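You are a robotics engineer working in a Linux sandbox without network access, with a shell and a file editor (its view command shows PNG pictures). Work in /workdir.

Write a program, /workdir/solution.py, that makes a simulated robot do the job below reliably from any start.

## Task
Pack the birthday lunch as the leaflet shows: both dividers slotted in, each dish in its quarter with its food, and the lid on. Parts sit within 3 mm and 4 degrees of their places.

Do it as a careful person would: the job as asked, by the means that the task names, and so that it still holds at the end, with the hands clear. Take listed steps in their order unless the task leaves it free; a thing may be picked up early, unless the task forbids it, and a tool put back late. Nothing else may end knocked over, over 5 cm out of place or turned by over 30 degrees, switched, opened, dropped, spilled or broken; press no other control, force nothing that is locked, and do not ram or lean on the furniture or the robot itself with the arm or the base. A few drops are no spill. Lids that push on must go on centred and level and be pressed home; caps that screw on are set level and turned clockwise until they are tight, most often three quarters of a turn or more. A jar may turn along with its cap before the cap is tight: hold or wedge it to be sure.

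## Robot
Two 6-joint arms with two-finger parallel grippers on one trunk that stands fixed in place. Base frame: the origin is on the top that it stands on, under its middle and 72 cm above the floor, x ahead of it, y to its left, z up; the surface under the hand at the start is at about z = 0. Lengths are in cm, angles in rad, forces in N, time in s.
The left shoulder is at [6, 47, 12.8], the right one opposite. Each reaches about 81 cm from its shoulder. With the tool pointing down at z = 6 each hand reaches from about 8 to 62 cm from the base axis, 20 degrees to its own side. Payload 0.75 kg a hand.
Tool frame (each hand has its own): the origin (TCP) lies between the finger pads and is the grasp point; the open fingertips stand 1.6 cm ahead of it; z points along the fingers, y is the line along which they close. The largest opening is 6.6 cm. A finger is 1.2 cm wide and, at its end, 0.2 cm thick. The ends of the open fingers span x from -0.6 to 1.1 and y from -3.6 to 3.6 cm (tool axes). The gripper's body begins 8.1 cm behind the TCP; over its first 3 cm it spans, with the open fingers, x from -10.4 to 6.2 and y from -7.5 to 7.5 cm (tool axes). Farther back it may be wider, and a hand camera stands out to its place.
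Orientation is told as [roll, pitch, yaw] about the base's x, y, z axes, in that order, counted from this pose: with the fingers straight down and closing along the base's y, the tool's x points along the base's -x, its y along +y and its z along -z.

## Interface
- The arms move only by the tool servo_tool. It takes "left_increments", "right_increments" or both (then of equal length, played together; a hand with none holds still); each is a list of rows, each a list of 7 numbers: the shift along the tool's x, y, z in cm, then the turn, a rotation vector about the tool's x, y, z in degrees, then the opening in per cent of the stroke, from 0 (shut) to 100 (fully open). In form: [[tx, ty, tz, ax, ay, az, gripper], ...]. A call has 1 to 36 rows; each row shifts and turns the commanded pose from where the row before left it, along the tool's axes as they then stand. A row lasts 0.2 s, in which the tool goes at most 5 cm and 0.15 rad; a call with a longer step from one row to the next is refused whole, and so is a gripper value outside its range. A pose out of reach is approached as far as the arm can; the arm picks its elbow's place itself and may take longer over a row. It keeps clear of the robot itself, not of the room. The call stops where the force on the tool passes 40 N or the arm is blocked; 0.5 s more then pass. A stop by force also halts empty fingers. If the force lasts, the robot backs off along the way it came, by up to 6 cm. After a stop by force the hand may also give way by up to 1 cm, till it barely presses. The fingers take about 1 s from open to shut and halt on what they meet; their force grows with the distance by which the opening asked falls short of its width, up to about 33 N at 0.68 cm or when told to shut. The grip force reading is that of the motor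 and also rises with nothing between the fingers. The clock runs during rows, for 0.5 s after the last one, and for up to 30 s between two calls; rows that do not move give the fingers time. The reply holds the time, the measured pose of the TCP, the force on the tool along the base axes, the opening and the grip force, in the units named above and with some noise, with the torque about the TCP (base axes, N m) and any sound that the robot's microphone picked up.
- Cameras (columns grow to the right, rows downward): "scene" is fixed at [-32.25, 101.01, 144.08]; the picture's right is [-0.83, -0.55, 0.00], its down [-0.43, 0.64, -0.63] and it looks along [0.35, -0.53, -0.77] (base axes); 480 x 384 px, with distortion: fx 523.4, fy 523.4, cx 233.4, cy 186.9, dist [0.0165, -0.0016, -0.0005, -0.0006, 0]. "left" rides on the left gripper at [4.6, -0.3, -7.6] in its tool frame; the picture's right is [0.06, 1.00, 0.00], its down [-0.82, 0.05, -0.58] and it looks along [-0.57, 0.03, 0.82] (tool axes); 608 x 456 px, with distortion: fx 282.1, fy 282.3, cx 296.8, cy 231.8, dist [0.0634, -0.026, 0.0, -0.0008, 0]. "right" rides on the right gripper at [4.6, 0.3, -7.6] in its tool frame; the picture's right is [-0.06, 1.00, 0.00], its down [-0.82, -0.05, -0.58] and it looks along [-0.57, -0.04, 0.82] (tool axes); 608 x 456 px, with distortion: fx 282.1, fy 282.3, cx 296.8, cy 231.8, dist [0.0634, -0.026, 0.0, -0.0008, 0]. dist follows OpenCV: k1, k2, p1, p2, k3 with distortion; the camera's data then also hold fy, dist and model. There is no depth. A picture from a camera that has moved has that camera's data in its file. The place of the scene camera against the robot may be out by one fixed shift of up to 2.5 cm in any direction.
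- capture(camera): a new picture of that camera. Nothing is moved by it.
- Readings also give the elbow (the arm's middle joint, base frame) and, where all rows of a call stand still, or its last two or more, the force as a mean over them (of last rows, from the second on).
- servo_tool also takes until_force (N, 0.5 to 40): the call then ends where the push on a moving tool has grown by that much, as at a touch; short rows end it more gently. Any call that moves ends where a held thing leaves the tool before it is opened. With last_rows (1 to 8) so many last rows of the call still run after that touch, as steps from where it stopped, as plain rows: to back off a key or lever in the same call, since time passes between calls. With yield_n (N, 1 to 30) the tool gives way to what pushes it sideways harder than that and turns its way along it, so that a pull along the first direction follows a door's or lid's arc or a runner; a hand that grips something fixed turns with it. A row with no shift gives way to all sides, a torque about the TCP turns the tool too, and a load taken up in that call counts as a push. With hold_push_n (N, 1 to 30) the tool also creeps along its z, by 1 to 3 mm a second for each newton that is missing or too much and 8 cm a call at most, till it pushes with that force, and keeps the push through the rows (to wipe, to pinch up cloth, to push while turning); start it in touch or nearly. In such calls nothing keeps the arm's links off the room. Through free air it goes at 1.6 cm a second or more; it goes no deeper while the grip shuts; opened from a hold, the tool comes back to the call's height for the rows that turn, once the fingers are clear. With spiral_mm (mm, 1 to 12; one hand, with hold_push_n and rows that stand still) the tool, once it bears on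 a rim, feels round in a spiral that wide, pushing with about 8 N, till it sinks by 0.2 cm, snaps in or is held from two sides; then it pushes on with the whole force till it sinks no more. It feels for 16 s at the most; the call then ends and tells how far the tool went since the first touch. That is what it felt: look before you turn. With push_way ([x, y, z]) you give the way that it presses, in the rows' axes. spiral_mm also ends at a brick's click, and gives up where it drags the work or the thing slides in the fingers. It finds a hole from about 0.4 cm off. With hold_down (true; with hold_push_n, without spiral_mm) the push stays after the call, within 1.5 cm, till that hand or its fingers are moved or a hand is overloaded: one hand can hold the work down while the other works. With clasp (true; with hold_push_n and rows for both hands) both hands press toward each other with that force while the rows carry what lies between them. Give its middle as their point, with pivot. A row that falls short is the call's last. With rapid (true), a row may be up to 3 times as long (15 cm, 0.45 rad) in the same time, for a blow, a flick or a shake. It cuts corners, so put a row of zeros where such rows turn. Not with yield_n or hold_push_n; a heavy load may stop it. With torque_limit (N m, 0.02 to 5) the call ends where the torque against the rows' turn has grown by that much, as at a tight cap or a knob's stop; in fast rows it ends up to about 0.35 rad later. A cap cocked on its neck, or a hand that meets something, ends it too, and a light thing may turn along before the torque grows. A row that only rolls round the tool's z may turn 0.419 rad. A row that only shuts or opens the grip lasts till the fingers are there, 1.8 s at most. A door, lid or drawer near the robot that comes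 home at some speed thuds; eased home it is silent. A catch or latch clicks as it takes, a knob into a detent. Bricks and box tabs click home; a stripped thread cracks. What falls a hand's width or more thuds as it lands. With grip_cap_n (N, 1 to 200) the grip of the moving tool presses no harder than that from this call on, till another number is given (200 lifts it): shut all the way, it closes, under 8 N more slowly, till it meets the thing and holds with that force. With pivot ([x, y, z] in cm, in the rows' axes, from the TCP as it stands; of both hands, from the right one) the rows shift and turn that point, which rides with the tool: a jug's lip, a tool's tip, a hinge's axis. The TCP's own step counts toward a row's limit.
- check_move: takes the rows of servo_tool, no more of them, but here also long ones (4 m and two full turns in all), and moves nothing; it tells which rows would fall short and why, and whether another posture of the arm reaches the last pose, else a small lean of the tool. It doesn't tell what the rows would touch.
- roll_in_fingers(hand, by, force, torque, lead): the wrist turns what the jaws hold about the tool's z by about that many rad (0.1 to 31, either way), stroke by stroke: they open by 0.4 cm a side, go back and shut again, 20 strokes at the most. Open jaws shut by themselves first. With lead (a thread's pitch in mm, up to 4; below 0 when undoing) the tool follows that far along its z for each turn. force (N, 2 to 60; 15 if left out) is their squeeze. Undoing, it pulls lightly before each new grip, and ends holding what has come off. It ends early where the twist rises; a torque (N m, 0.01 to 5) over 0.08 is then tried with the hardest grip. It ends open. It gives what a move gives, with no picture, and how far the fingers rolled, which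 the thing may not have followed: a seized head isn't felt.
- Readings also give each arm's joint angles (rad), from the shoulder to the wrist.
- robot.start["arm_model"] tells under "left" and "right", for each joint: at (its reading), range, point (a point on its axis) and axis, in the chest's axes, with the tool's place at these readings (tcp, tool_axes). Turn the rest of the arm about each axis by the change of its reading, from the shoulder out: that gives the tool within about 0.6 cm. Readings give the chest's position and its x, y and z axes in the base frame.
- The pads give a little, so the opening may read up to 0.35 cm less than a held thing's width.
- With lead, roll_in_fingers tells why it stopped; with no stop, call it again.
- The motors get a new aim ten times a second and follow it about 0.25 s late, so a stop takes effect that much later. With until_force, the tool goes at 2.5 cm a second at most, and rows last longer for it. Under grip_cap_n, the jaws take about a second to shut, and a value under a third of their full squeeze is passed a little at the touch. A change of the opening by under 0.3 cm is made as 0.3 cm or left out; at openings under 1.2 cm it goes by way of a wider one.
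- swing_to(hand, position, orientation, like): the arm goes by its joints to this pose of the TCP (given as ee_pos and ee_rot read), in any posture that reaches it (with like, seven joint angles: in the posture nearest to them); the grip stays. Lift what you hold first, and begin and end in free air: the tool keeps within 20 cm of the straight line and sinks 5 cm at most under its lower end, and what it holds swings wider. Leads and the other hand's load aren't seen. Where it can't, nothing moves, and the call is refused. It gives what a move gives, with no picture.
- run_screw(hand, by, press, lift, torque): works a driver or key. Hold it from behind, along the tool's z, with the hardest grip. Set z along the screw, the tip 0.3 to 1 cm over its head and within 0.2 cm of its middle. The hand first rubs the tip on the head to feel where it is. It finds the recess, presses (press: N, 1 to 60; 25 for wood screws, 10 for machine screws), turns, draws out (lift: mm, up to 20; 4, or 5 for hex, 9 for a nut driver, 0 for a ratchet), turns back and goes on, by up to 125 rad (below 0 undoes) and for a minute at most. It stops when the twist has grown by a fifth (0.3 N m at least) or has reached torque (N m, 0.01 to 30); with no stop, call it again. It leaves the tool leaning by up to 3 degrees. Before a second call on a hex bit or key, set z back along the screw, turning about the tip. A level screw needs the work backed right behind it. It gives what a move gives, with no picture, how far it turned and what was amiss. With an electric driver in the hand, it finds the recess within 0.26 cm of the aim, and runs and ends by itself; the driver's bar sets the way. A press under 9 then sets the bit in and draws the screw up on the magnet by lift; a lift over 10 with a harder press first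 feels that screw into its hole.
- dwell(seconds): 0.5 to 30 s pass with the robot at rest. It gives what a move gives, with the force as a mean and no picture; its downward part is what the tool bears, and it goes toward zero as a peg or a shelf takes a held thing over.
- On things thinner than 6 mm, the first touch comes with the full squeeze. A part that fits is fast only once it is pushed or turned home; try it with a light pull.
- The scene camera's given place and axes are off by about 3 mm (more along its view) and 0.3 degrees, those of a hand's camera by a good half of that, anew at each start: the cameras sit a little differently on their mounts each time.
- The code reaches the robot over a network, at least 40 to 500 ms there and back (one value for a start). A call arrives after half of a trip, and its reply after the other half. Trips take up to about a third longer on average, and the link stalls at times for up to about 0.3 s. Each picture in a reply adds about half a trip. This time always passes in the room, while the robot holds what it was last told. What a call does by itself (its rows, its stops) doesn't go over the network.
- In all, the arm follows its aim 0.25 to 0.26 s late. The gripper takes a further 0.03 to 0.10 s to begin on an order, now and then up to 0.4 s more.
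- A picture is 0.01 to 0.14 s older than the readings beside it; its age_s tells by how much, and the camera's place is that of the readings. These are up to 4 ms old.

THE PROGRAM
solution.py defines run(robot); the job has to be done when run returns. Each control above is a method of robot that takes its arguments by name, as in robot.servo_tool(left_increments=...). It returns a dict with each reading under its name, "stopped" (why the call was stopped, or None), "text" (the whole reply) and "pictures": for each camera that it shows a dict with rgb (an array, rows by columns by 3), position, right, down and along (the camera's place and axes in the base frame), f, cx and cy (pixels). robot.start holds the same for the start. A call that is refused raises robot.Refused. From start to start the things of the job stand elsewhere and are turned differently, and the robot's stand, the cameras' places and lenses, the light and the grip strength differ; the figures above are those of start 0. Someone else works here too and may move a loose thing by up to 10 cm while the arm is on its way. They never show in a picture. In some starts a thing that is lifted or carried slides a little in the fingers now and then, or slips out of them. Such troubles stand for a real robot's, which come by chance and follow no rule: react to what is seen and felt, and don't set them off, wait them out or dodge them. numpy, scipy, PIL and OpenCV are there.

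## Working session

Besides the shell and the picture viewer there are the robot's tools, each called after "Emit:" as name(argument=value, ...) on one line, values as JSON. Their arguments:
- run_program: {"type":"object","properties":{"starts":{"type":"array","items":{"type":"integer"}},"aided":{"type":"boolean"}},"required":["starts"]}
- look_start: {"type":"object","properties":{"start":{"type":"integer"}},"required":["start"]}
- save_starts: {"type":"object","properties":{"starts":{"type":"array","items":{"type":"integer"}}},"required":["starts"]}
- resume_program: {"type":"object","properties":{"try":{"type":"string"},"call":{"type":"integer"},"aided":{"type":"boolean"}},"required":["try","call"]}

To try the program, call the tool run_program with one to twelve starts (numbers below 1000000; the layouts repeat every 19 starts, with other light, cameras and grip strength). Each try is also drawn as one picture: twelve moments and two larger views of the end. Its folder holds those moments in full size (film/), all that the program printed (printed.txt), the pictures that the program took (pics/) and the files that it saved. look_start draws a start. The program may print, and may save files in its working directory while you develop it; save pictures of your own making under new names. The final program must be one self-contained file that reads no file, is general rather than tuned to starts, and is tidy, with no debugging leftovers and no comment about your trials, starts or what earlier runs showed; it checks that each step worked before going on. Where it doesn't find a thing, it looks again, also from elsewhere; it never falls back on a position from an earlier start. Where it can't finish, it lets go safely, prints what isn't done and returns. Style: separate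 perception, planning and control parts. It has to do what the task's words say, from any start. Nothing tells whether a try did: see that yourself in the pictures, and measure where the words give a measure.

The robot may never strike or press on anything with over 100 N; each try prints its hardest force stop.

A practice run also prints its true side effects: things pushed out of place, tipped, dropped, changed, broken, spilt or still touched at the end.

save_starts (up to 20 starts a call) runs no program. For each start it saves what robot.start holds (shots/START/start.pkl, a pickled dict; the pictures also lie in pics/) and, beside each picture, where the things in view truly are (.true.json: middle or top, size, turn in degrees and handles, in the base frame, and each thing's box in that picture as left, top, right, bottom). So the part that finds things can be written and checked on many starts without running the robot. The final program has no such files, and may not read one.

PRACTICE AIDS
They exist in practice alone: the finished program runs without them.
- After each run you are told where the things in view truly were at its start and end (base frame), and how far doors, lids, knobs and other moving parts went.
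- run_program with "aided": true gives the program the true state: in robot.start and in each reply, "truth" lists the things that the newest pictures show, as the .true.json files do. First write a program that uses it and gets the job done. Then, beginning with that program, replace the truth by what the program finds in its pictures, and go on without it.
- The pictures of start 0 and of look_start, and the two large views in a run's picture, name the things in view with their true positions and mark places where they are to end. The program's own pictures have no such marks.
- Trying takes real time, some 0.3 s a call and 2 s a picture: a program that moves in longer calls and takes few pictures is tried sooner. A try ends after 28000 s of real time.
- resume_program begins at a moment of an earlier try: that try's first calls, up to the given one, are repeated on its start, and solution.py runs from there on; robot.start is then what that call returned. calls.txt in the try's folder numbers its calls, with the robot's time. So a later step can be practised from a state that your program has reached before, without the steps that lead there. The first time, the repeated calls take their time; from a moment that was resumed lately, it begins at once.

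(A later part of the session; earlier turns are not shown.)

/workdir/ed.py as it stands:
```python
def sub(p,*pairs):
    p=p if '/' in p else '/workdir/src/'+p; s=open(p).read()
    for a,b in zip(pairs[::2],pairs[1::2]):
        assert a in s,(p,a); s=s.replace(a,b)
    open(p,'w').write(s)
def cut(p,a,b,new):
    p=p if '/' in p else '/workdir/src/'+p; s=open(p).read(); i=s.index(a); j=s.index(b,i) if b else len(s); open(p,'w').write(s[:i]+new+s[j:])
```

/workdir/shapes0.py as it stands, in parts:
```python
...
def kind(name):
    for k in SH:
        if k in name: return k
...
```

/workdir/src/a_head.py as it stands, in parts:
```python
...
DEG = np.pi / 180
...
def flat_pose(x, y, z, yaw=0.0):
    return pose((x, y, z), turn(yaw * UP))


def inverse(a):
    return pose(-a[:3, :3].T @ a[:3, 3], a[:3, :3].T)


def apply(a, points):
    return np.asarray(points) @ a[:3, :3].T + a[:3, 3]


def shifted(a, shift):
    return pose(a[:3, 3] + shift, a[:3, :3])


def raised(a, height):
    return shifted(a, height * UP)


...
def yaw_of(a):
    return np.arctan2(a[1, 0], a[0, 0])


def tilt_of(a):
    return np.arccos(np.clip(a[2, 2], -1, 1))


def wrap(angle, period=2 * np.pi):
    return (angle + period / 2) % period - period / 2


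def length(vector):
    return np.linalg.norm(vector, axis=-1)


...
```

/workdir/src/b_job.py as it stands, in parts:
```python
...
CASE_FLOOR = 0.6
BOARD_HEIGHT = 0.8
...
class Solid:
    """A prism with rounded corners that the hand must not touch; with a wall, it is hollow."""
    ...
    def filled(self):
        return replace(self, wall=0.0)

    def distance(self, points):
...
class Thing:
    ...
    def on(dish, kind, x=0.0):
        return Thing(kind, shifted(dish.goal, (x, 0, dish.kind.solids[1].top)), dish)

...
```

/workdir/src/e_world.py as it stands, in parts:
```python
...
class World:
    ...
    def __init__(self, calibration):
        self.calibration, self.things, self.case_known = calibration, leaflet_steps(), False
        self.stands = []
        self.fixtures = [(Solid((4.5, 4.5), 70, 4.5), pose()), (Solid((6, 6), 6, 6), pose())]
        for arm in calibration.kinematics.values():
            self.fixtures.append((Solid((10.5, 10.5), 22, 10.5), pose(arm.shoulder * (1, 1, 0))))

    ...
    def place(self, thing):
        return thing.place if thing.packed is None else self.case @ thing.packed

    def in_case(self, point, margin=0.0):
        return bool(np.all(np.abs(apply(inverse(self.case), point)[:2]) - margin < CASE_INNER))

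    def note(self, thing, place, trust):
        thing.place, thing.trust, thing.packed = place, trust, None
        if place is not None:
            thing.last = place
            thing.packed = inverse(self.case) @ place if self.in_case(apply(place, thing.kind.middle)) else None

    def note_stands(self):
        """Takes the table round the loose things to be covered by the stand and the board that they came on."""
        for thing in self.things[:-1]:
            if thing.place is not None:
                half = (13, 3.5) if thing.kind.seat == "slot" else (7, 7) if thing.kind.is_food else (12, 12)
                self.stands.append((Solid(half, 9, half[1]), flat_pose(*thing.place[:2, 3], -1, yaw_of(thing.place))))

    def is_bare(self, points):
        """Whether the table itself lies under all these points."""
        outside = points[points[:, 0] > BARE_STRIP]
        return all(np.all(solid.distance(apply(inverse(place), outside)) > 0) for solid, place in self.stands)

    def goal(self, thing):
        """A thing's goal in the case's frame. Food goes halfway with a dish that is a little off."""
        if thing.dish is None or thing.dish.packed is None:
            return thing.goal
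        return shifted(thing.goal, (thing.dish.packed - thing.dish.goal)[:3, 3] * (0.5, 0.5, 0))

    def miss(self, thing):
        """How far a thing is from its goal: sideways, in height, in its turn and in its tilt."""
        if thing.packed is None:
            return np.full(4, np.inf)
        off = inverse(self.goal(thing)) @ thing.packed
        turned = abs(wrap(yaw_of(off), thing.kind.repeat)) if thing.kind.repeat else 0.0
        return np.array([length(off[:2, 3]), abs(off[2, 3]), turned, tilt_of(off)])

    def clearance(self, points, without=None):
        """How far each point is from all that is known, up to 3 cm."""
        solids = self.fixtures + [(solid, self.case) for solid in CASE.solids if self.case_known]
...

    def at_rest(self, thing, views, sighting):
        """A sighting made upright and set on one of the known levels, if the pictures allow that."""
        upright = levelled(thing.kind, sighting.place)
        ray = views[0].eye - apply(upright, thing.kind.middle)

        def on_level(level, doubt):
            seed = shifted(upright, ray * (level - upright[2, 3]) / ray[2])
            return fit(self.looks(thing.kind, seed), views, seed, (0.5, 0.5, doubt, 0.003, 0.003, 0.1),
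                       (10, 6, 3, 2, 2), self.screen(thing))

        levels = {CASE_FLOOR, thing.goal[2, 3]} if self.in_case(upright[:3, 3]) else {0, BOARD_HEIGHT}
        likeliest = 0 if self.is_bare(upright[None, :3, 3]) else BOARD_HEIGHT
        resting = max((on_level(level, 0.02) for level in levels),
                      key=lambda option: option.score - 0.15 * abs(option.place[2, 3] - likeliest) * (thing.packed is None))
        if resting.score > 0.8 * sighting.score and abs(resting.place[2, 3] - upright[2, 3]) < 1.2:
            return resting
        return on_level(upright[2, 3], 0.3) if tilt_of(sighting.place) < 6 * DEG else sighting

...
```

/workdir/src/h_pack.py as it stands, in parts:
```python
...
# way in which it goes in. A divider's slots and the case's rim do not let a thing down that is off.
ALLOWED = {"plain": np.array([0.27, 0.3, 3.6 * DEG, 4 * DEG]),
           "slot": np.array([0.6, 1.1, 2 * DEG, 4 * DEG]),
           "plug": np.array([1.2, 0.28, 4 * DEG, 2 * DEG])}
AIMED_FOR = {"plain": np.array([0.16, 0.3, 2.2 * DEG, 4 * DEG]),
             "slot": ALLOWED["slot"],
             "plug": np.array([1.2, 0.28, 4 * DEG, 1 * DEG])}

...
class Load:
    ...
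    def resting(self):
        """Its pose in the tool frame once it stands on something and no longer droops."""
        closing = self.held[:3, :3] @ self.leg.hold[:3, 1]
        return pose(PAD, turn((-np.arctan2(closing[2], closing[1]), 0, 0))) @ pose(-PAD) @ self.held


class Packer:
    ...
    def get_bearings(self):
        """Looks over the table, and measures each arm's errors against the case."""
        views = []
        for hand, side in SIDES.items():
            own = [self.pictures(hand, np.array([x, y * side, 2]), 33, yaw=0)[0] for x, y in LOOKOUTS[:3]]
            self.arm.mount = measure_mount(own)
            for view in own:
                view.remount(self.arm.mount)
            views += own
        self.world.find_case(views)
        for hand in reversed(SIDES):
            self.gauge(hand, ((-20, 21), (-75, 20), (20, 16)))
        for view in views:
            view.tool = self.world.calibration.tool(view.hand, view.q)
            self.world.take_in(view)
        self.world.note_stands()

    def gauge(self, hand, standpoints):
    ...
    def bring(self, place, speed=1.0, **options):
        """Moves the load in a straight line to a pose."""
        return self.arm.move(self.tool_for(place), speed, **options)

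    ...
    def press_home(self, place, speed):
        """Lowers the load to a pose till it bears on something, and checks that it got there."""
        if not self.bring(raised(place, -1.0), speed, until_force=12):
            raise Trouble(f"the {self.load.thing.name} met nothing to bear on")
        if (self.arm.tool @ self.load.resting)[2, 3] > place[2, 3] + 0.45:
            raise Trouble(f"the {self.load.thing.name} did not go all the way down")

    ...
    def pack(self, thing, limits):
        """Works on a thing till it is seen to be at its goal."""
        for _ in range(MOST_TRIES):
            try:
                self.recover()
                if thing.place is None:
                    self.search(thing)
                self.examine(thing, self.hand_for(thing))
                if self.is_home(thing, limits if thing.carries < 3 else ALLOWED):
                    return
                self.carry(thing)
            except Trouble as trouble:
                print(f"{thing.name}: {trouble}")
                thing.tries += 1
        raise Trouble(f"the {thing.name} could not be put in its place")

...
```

```bash
cd /workdir && cat src/c_view.py src/d_calib.py; cat ed.py rl.py build.sh py
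```

```text
# =====================================================================================
# Perception
# =====================================================================================

# One finger in the tool frame, with the jaws shut: its two convex pieces, and three
# straight edges by which the camera's mount is measured.
FINGERTIP = 1.6
PAD = np.array([0.33, 0, 1.15])
FINGER_PIECES = (
    np.array([[.85, 0, 1.65], [-.2, 0, 1.6], [.85, .32, 1.65], [2.1, .5, -4.1], [2.05, 2.6, -4.1],
              [-2.7, .7, -5.5], [-2.7, 2.8, -5.5]]),
    np.array([[2.1, .5, -4.1], [2.1, 2.75, -4.1], [2.7, .55, -4.7], [2.7, 2.75, -4.7], [2.9, .6, -5.4],
              [2.9, 2.8, -5.4], [2.1, .7, -6.2], [2.1, 2.8, -6.2], [-2.7, .7, -5.5], [-2.7, 2.8, -5.5]]))
FINGER_EDGES = (((-.359, .066, 1.0), (-1.771, .449, -3.0), 30),
                ((.946, .548, 1.0), (1.658, 1.905, -2.4), 30),
                ((.2, .004, 1.601), (.7, .02, 1.64), 6))


def on_finger(points, side, width):
    return (np.asarray(points) + (0, width / 2, 0)) * (1, side, 1)


class View:
    """A hand camera's picture, with the arm's joints, tool pose and opening when it was taken."""

    def __init__(self, picture, hand, q, tool, mount, width):
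        self.rgb = np.asarray(picture["rgb"], np.float32)
        self.focal = np.array([picture["f"], picture.get("fy", picture["f"])])
        self.centre = np.array([picture["cx"], picture["cy"]])
        self.dist = np.asarray(picture.get("dist", np.zeros(5)), float)
        self.hand, self.q, self.tool, self.width, self.painted = hand, q, tool, width, {}
        self.remount(mount)

    def remount(self, mount):
        """Sets the camera's pose in the tool frame."""
        self.mount = mount
        self.hidden = self.finger_mask()

    @property
    def camera(self):
        return self.tool @ self.mount

    @property
    def eye(self):
        return self.camera[:3, 3]

    def lens(self, points):
        """Pixels of points that are given in the camera's frame."""
        xy = points[..., :2] / np.maximum(points[..., 2:], 0.05)
        x, y = xy[..., 0], xy[..., 1]
        k1, k2, p1, p2, k3 = self.dist
        r2 = np.minimum(x * x + y * y, 2.2)
        gain = 1 + r2 * (k1 + r2 * (k2 + r2 * k3))
        bent = np.stack([x * gain + 2 * p1 * x * y + p2 * (r2 + 2 * x * x),
                         y * gain + p1 * (r2 + 2 * y * y) + 2 * p2 * x * y], -1)
        return bent * self.focal + self.centre

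    def project(self, points):
        return self.lens(apply(inverse(self.camera), points))

    def on_level(self, pixels, z):
        """Where the rays through the pixels meet the level z."""
        matrix = np.array([[self.focal[0], 0, self.centre[0]], [0, self.focal[1], self.centre[1]], [0, 0, 1]])
        xy = cv2.undistortPoints(np.asarray(pixels, float).reshape(-1, 1, 2), matrix, self.dist)[:, 0]
        rays = np.c_[xy, np.ones(len(xy))] @ self.camera[:3, :3].T
        return self.eye + rays * ((z - self.eye[2]) / np.minimum(rays[:, 2], -0.02))[:, None]

    def hide(self, points):
        """Leaves the hull of some points out of what is looked at."""
        self.hidden = self.hidden | cv2.dilate(self.hull_mask(points), np.ones((9, 9), np.uint8))

    def hull_mask(self, points):
        """The pixels that the convex hull of some points covers."""
        mask = np.zeros(self.rgb.shape[:2], np.uint8)
        pixels = np.clip(self.project(points), -2e4, 2e4)
        cv2.fillConvexPoly(mask, cv2.convexHull(np.round(pixels).astype(np.int32)), 1)
        return mask

    def finger_mask(self):
        mask = np.zeros(self.rgb.shape[:2], np.uint8)
        for side, piece in itertools.product((1, -1), FINGER_PIECES):
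            mask |= self.hull_mask(apply(self.tool, on_finger(piece, side, self.width)))
        return cv2.dilate(mask, np.ones((5, 5), np.uint8))

    def sample(self, image, pixels):
        if image.ndim == 3:
            return np.stack([self.sample(image[..., k], pixels) for k in range(3)], -1)
        return map_coordinates(image, [pixels[..., 1], pixels[..., 0]], order=1, mode="nearest")

    def paint(self, names):
        """For each pixel, how far (0 to 1) it shows one of these paints."""
        if names == LIT and names not in self.painted:
            shade = cv2.GaussianBlur(np.log(self.rgb[..., :2] + 12).sum(2), (0, 0), 0.7)
            self.painted[LIT] = np.clip(4 * cv2.morphologyEx(shade, cv2.MORPH_TOPHAT, np.ones((15, 15))), 0, 1)
        if names not in self.painted:
            hsv = cv2.cvtColor(cv2.GaussianBlur(self.rgb, (0, 0), 0.6) / 255, cv2.COLOR_RGB2HSV)
            hsv[..., 0] = (hsv[..., 0] + 70) % 360 - 70
            hsv[..., 2] /= np.percentile(hsv[..., 2][self.hidden == 0], 85)
            out = np.zeros(self.hidden.shape, np.float32)
            for name in names:
                *ranges, softness = PAINTS[name]
                low, high = np.array(ranges, np.float32).T
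                margin = np.minimum(hsv - low, high - hsv) / np.float32([7, softness, 0.16])
                out += np.clip(margin + 0.5, 0, 1).prod(2)
            self.painted[names] = np.minimum(out, 1)
        return self.painted[names]

    def sees(self, pixels, hidden=None):
        hidden = self.hidden if hidden is None else hidden
        return map_coordinates(hidden, [pixels[..., 1], pixels[..., 0]], order=0, cval=1) == 0


STEP_PX = 0.5


def search_lines(pixels, normals, reach):
    """Offsets along the normals, and the pixels that lie at them."""
    offsets = np.arange(-reach - 3, reach + 3.01, STEP_PX)
    return offsets, pixels[:, None] + offsets[None, :, None] * normals[:, None]


def slope(profiles):
    return gaussian_filter1d(profiles, 1.6, order=1, axis=1, mode="nearest") / STEP_PX


def best_peaks(offsets, strength, merit, seen):
    """On each line, the place and the merit of the best peak of strength."""
    peak = np.zeros(strength.shape, bool)
    peak[:, 4:-4] = ((strength[:, 1:-1] >= strength[:, :-2]) & (strength[:, 1:-1] > strength[:, 2:]))[:, 3:-3]
    merit = np.where(peak & (maximum_filter1d((~seen).astype(np.uint8), 7, axis=1) == 0), merit, 0)
    rows, k = np.arange(len(merit)), np.clip(merit.argmax(1), 1, len(offsets) - 2)
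    a, b, c = strength[rows, k - 1], strength[rows, k], strength[rows, k + 1]
    fine = np.clip(0.5 * (a - c) / np.minimum(a - 2 * b + c, -1e-9), -1, 1)
    return offsets[k] + STEP_PX * fine, merit[rows, k]


def image_normals(view, points, tangents, outward):
    """Pixels of edge points, and the picture's unit normals there that point outward."""
    pixels = view.project(points)
    along = view.project(points + 0.01 * tangents) - pixels
    normals = unit(np.c_[along[:, 1], -along[:, 0]])
    side = ((view.project(points + 0.01 * outward) - pixels) * normals).sum(1)
    return pixels, normals * np.where(side < 0, -1, 1)[:, None]


def edge_jacobian(view, points, normals, origin):
    """Shift of edge points along their normals (px) for a step of the body about origin."""
    pixels = view.project(points)
    by_shift = np.stack([((view.project(points + 1e-3 * axis) - pixels) * normals).sum(1) / 1e-3
                         for axis in np.eye(3)], 1)
    return np.hstack([by_shift, np.cross(points - origin, by_shift)])


def robust(residuals, scale):
    return 1 / (1 + (residuals / scale) ** 2) ** 2


def measure_mount(views):
    """The camera's true pose in the tool frame, from the fingers' edges in some pictures."""
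    given, step = views[0].mount, np.zeros(6)
    prior = np.diag([1 / 0.25 ** 2] * 3 + [1 / 0.002 ** 2] * 3)
    ends = [(np.linspace(a, b, n), np.tile(np.subtract(b, a), (n, 1))) for a, b, n in FINGER_EDGES]
    points, tangents = (np.vstack(part) for part in zip(*ends))
    for reach in (24, 14, 8, 4, 3, 3):
        found = []
        for view, side in itertools.product(views, (1, -1)):
            view.mount = inverse(nudged(pose(), step)) @ given
            world = apply(view.tool, on_finger(points, side, view.width))
            outward = world - apply(view.tool, on_finger([.3, .3, -1], side, view.width))
            along = (tangents * (1, side, 1)) @ view.tool[:3, :3].T
            pixels, normals = image_normals(view, world, along, outward)
            offsets, lines = search_lines(pixels, normals, reach)
            profiles = view.sample(view.rgb.mean(2), lines)
            rise = slope(profiles)
            dark_so_far = np.roll(np.maximum.accumulate(profiles, axis=1), 5, axis=1) < 100
            inside = view.sees(lines, np.zeros_like(view.hidden))
            offset, merit = best_peaks(offsets, rise, rise * dark_so_far, inside)
            jacobian = edge_jacobian(view, world, normals, view.tool[:3, 3])
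            jacobian = jacobian @ np.kron(np.eye(2), view.tool[:3, :3])
            found.append(np.c_[jacobian, offset][merit > 8])
        found = np.vstack(found)
        jacobian, offset, change = found[:, :6], found[:, 6], np.zeros(6)
        for scale in np.geomspace(reach, max(reach / 6, 0.7), 8):
            weights = robust(offset - jacobian @ change, scale)
            weighted = jacobian.T * weights
            change = np.linalg.solve(weighted @ jacobian + prior, weighted @ offset - prior @ step)
        step += change
    if weights.sum() < 40:
        raise Trouble("the fingers are not plain in the hand's pictures")
    return inverse(nudged(pose(), step)) @ given


def rim_points():
    """Points on the inner edge of the case's rim, their outward directions, and the axes of those."""
    for axis, side in itertools.product((0, 1), (1, -1)):
        outward, along = side * np.eye(3)[axis], np.eye(3)[1 - axis]
        for offset in np.arange(0.4 - CASE_INNER[1 - axis], CASE_INNER[1 - axis] - 0.39, 0.35):
            yield CASE_INNER[axis] * outward + offset * along + CASE_HEIGHT * UP, outward, axis


RIM_POINTS, RIM_OUTWARD, RIM_AXES = (np.array(column) for column in zip(*rim_points()))


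class Calibration:
    """A Kalman filter for the errors of both arms' readings, together with the case's pose.

    An arm's errors are: joint offsets, joint sag under its weight, a shift of its base, a
    step at its tool, and a remainder that holds only near its present posture.
    """

    SPREAD = np.r_[[0.02] * 3, [0.045] * 3, [0.002, 0.005, 0.005, 0.005], [0.1] * 3,
                   [0.12] * 3, [0.003] * 3, [0.04] * 3, [0.0022] * 3]
    SIZE = len(SPREAD)
    CASE = slice(2 * SIZE, 2 * SIZE + 3)

    def __init__(self, kinematics):
        self.kinematics = kinematics
        self.part = {hand: slice(i * self.SIZE, (i + 1) * self.SIZE) for i, hand in enumerate(kinematics)}
        self.state = np.zeros(2 * self.SIZE + 3)
        self.spread = np.diag(np.r_[self.SPREAD, self.SPREAD, 1, 1, 1] ** 2)

    @property
    def case(self):
        x, y, yaw = self.state[self.CASE]
        return flat_pose(x, y, 0, yaw)

    def tool(self, hand, q):
        """The true pose of a tool whose joints read q."""
        arm, errors = self.kinematics[hand], self.state[self.part[hand]]
        sag = np.r_[0, errors[6:10], 0] * arm.weight_torques(q)
        tool = shifted(arm.forward(q + errors[:6] + sag), errors[10:13])
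        return nudged(tool @ nudged(pose(), errors[13:19]), errors[19:25])

    def sensitivity(self, hand, q):
        """The tool's step for a change of the state."""
        arm = self.kinematics[hand]
        joints = arm.jacobian(q + self.state[self.part[hand]][:6])
        own_axes = np.kron(np.eye(2), self.tool(hand, q)[:3, :3])
        out = np.zeros((6, len(self.state)))
        out[:, self.part[hand]] = np.hstack(
            [joints, (joints * arm.weight_torques(q))[:, 1:5], np.eye(6)[:, :3], own_axes, np.eye(6)])
        return out

    def arm_moved(self, hand, joint_travel):
        local = np.arange(len(self.state))[self.part[hand]][-6:]
        keep = np.ones(len(self.state))
        keep[local] = 0.97 * np.exp(-joint_travel / 0.8)
        self.state *= keep
        self.spread *= np.outer(keep, keep)
        self.spread[local, local] += (1 - keep[local] ** 2) * self.SPREAD[-6:] ** 2

    def loosen_case(self, shift, spin, guess=None):
        """Allows for the case having moved."""
        self.spread[self.CASE, self.CASE] += np.diag([shift, shift, spin]) ** 2
        if guess is not None:
            self.state[self.CASE] = guess[0, 3], guess[1, 3], yaw_of(guess)

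    def rim_jacobian(self, view, points, normals):
        """The shift of points of the rim in a picture for a change of the state."""
        out = -edge_jacobian(view, points, normals, view.tool[:3, 3]) @ self.sensitivity(view.hand, view.q)
        out[:, self.CASE] = edge_jacobian(view, points, normals, self.case[:3, 3])[:, [0, 1, 5]]
        return out

    def fit_rim(self, view, directions):
        """Updates the filter from the case's rim in a picture. Tells whether the rim was there,
        and showed sides of at least so many directions."""
        start, prior = self.state.copy(), np.linalg.inv(self.spread)
        view.tool = self.tool(view.hand, view.q)
        points, normals, _, _, seen = rim_edges(view, self.case, 1)
        if seen.sum() < 20:
            return False
        jacobian = self.rim_jacobian(view, points[seen], normals[seen])
        doubt = np.sqrt(np.median(((jacobian @ self.spread) * jacobian).sum(1)))
        widest = np.clip(3 * doubt, 9, 50)
        for reach in (*np.geomspace(widest, 3, int(1.6 * np.log(widest))), 3):
            points, normals, offset, found, seen = rim_edges(view, self.case, reach)
            jacobian, offset = self.rim_jacobian(view, points[found], normals[found]), offset[found]
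            change, noise = np.zeros(len(start)), max(1.2, reach / 4)
            for scale in np.geomspace(reach, max(reach / 5, 0.9), 8):
                weighted = jacobian.T * robust(offset - jacobian @ change, scale) / noise ** 2
                information = weighted @ jacobian + prior
                change = np.linalg.solve(information, weighted @ offset - prior @ (self.state - start))
            self.state += change
            view.tool = self.tool(view.hand, view.q)
        self.spread = np.linalg.inv(information)
        good = np.bincount(RIM_AXES[found][np.abs(offset - jacobian @ change) < 1.0], minlength=2)
        due = np.bincount(RIM_AXES[seen], minlength=2)
        surprise = (self.state - start) @ prior @ (self.state - start)
        return (good.sum() > 0.5 * due.sum() and np.all(good > 0.3 * due - 4)
                and np.sum(good >= 12) >= directions and surprise < 45)

    def register(self, view, guesses):
        """Fits the rim where the case is thought to be, else near there, else at each of some
        guesses. Tells whether that worked; if not, all stays as it was."""
        state, spread = self.state.copy(), self.spread.copy()
        options = itertools.chain([(1, 0.01, 0.0005), (2, 0.6, 0.04)], ((2, 1.5, 0.1, guess) for guess in guesses))
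        for directions, *loosening in options:
            self.loosen_case(*loosening)
            if self.fit_rim(view, directions):
                return True
            self.state, self.spread = state.copy(), spread.copy()
            view.tool = self.tool(view.hand, view.q)
        return False


def rim_edges(view, case, reach):
    """Searches for the inner edge of the case's rim, where red meets black."""
    points, outward = apply(case, RIM_POINTS), RIM_OUTWARD @ case[:3, :3].T
    pixels, normals = image_normals(view, points, np.cross(UP, outward), outward)
    offsets, lines = search_lines(pixels, normals, reach)
    red, green = view.sample(view.rgb[..., 0], lines), view.sample(view.rgb[..., 1], lines)
    fall = -slope(red - green)
    purity = (red - green) / (red + 25)
    merit = (np.roll(purity, 5, axis=1) - np.roll(purity, -5, axis=1)) * (np.roll(purity, -5, axis=1) < 0.3)
    offset, merit = best_peaks(offsets, fall, merit * np.sqrt(np.maximum(fall, 0)), view.sees(lines))
    seen = view.sees(pixels + 4 * normals) & view.sees(pixels - 4 * normals)
    return points, normals, offset, merit > 0.35, seen


def sub(p,*pairs):
    p=p if '/' in p else '/workdir/src/'+p; s=open(p).read()
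    for a,b in zip(pairs[::2],pairs[1::2]):
        assert a in s,(p,a); s=s.replace(a,b)
    open(p,'w').write(s)
def cut(p,a,b,new):
    p=p if '/' in p else '/workdir/src/'+p; s=open(p).read(); i=s.index(a); j=s.index(b,i) if b else len(s); open(p,'w').write(s[:i]+new+s[j:])
from t_spot import *
def rundir(tag): return sorted(glob.glob(f'/workdir/runs/*{tag}'))[-1]
def load(tag):
    d=rundir(tag); L=pickle.load(open(d+'/log.pkl','rb')); fs=sorted((f for f in glob.glob(d+'/pics/*.png') if '/000_' not in f),key=lambda f:int(f.split('/')[-1].split('_')[0]))
    for l,f in zip(L,fs[len(fs)-len(L):]): l['file']=f
    return {l['n']:l for l in L}
def view(l):
    return mkview({**l,'rgb':cv2.imread(l['file'])[...,::-1]})
def ps(T): return 'None' if T is None else f"({T[0,3]:.2f} {T[1,3]:.2f} {T[2,3]:.2f} y{yaw_of(T)/DEG:.1f} t{tilt_of(T)/DEG:.1f})"
def show(ims,sc=.75,out='tmp/m.png'):
    ims=[cv2.resize(np.ascontiguousarray(i[::-1,::-1]).astype(np.uint8),None,fx=sc,fy=sc,interpolation=cv2.INTER_AREA if sc<1 else cv2.INTER_CUBIC) for i in ims]
    sheet(ims,out,max(1,int(1500//ims[0].shape[1])))
def dots(im,px,col,r=1):
    for p in px: cv2.circle(im,(int(p[0]*8),int(p[1]*8)),int(8*r),col,-1,16,3)
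if __name__=='__main__':
    L=load(sys.argv[1]); show([view(L[n]).rgb for n in eval(sys.argv[2])],float(sys.argv[3]) if len(sys.argv)>3 else .75)
#!/bin/bash
# usage: build.sh [extra files...]
cd /workdir; cat src/[a-y]_*.py "$@" > solution.py
#!/bin/bash
cd /workdir; PYTHONPATH=/workdir:$PYTHONPATH exec python "$@"
```

```bash
cd /workdir && cat > tmp/e.py <<'EOF'
from ed import *
sub('e_world.py',
"        self.stands = []\n","        self.stands = {}\n",
'''            thing.packed = inverse(self.case) @ place if self.in_case(apply(place, thing.kind.middle)) else None

    def note_stands(self):
        """Takes the table round the loose things to be covered by the stand and the board that they came on."""
        for thing in self.things[:-1]:
            if thing.place is not None:
                half = (13, 3.5) if thing.kind.seat == "slot" else (7, 7) if thing.kind.is_food else (12, 12)
                self.stands.append((Solid(half, 9, half[1]), flat_pose(*thing.place[:2, 3], -1, yaw_of(thing.place))))
''','''            thing.packed = inverse(self.case) @ place if self.in_case(apply(place, thing.kind.middle)) else None
            if thing.origin is None and thing.kind.seat != "plug":
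                self.note_stand(thing)

    def note_stand(self, thing):
        """Takes the table round a thing to be covered by the stand or the board that it came on."""
        half = (13, 3.5) if thing.kind.seat == "slot" else (7, 7) if thing.kind.is_food else (12, 12)
        self.stands[thing] = Solid(half, 9, half[1]), flat_pose(*thing.place[:2, 3], -1, yaw_of(thing.place))
''',
"for solid, place in self.stands)","for solid, place in self.stands.values())",
'''        """How far a thing is from its goal: sideways, in height, in its turn and in its tilt."""
        if thing.packed is None:
            return np.full(4, np.inf)
        off = inverse(self.goal(thing)) @ thing.packed
        turned = abs(wrap(yaw_of(off), thing.kind.repeat)) if thing.kind.repeat else 0.0
        return np.array([length(off[:2, 3]), abs(off[2, 3]), turned, tilt_of(off)])
''','''        """How far a thing is from its goal: sideways, in height, in its turn and in its tilt.
        Food has to be right both in the case and in its dish."""
        if thing.packed is None:
            return np.full(4, np.inf)
        off = inverse(thing.goal) @ thing.packed
        aside = max(length((thing.packed - goal)[:2, 3]) for goal in (thing.goal, self.goal(thing, 1.0)))
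        turned = abs(wrap(yaw_of(off), thing.kind.repeat)) if thing.kind.repeat else 0.0
        return np.array([aside, abs(off[2, 3]), turned, tilt_of(off)])
''',
'''    def goal(self, thing):
        """A thing's goal in the case's frame. Food goes halfway with a dish that is a little off."""
        if thing.dish is None or thing.dish.packed is None:
            return thing.goal
        return shifted(thing.goal, (thing.dish.packed - thing.dish.goal)[:3, 3] * (0.5, 0.5, 0))
''','''    def goal(self, thing, share=0.5):
        """A thing's goal in the case's frame. Food goes a share of the way with a dish that is off."""
        if thing.dish is None or thing.dish.packed is None:
            return thing.goal
        return shifted(thing.goal, (thing.dish.packed - thing.dish.goal)[:3, 3] * (share, share, 0))
''')
cut('e_world.py','''        levels = {CASE_FLOOR, thing.goal[2, 3]}''','''        if resting.score > 0.8''','''        resting = max(((on_level(level, 0.02), doubt) for level, doubt in self.levels_under(thing, upright)),
                      key=lambda option: option[0].score - option[1])[0]
''')
sub('e_world.py','''    def at_rest(self, thing, views, sighting):''','''    def levels_under(self, thing, place):
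        """The levels on which a thing that is seen at a place may stand, each with the doubt about it."""
        if self.in_case(place[:3, 3]):
            floors = [other.goal[2, 3] for other in self.things if thing.kind.is_food and other.dish
                      and other.dish.packed is not None and self.lies_over(place, other.dish)]
            return [(max(floors, default=CASE_FLOOR), 0.0)]
        likeliest = 0 if self.is_bare(place[None, :3, 3]) else BOARD_HEIGHT
        habit = 0.05 if thing.kind.is_food else 0.22
        return [(level, 0.2 * abs(level - place[2, 3]) + habit * abs(level - likeliest)) for level in (0, BOARD_HEIGHT)]

    def lies_over(self, place, dish):
        x, y, _ = apply(inverse(self.place(dish)), place[:3, 3])
        return dish.kind.solids[0].filled.distance(np.array([x, y, 1.0])) < 0

    def at_rest(self, thing, views, sighting):''')
sub('h_pack.py',"        self.world.note_stands()\n","",
'''ALLOWED = {"plain": np.array([0.27, 0.3, 3.6 * DEG, 4 * DEG]),''','''ALLOWED = {"plain": np.array([0.26, 0.3, 3.6 * DEG, 4 * DEG]),''',
'''AIMED_FOR = {"plain": np.array([0.16, 0.3, 2.2 * DEG, 4 * DEG]),
             "slot": ALLOWED["slot"],
             "plug": np.array([1.2, 0.28, 4 * DEG, 1 * DEG])}''','''AIMED_FOR = {"plain": np.array([0.18, 0.3, 2.2 * DEG, 4 * DEG]),
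             "slot": ALLOWED["slot"],
             "plug": np.array([1.2, 0.26, 4 * DEG, 1.5 * DEG])}''',
"limits if thing.carries < 3 else ALLOWED","limits if thing.carries < 4 else ALLOWED",
"        if not self.bring(raised(place, -1.0), speed, until_force=12):","        if not self.bring(raised(place, -1.6), speed, until_force=12):")
EOF
./py tmp/e.py && grep -n "def at_rest" -A22 src/e_world.py && ./build.sh && ./py -c "import solution" && echo ok
```

```text
215:    def at_rest(self, thing, views, sighting):
216-        """A sighting made upright and set on one of the known levels, if the pictures allow that."""
217-        upright = levelled(thing.kind, sighting.place)
218-        ray = views[0].eye - apply(upright, thing.kind.middle)
219-
220-        def on_level(level, doubt):
221-            seed = shifted(upright, ray * (level - upright[2, 3]) / ray[2])
222-            return fit(self.looks(thing.kind, seed), views, seed, (0.5, 0.5, doubt, 0.003, 0.003, 0.1),
223-                       (10, 6, 3, 2, 2), self.screen(thing))
224-
225-        resting = max(((on_level(level, 0.02), doubt) for level, doubt in self.levels_under(thing, upright)),
226-                      key=lambda option: option[0].score - option[1])[0]
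227-        if resting.score > 0.8 * sighting.score and abs(resting.place[2, 3] - upright[2, 3]) < 1.2:
228-            return resting
229-        return on_level(upright[2, 3], 0.3) if tilt_of(sighting.place) < 6 * DEG else sighting
230-
231-    def locate_seated(self, thing, views):
232-        """The sighting of a divider that stands in the case or of the lid that lies on it."""
233-        place = self.place(thing)
234-        spread = (0.02, 0.8, 0.8, 0.003, 0.06, 0.06) if thing.kind.seat == "slot" else (1, 1, 0.8, 0.06, 0.06, 0.06)
235-        best = max((fit(self.looks(thing.kind, place), views, place @ pose((0, aside, 0)), spread, (9, 6, 4, 3, 2, 2), frame=place)
236-                    for aside in (0, 0.9, -0.9)), key=lambda sighting: sighting.score)
237-        return best if best.score > FOUND - 0.1 else None
ok
```

```bash
cd /workdir && ./build.sh dev.py && ./py -c "import solution" && rm -f events.txt && echo ok
```

```text
ok
```

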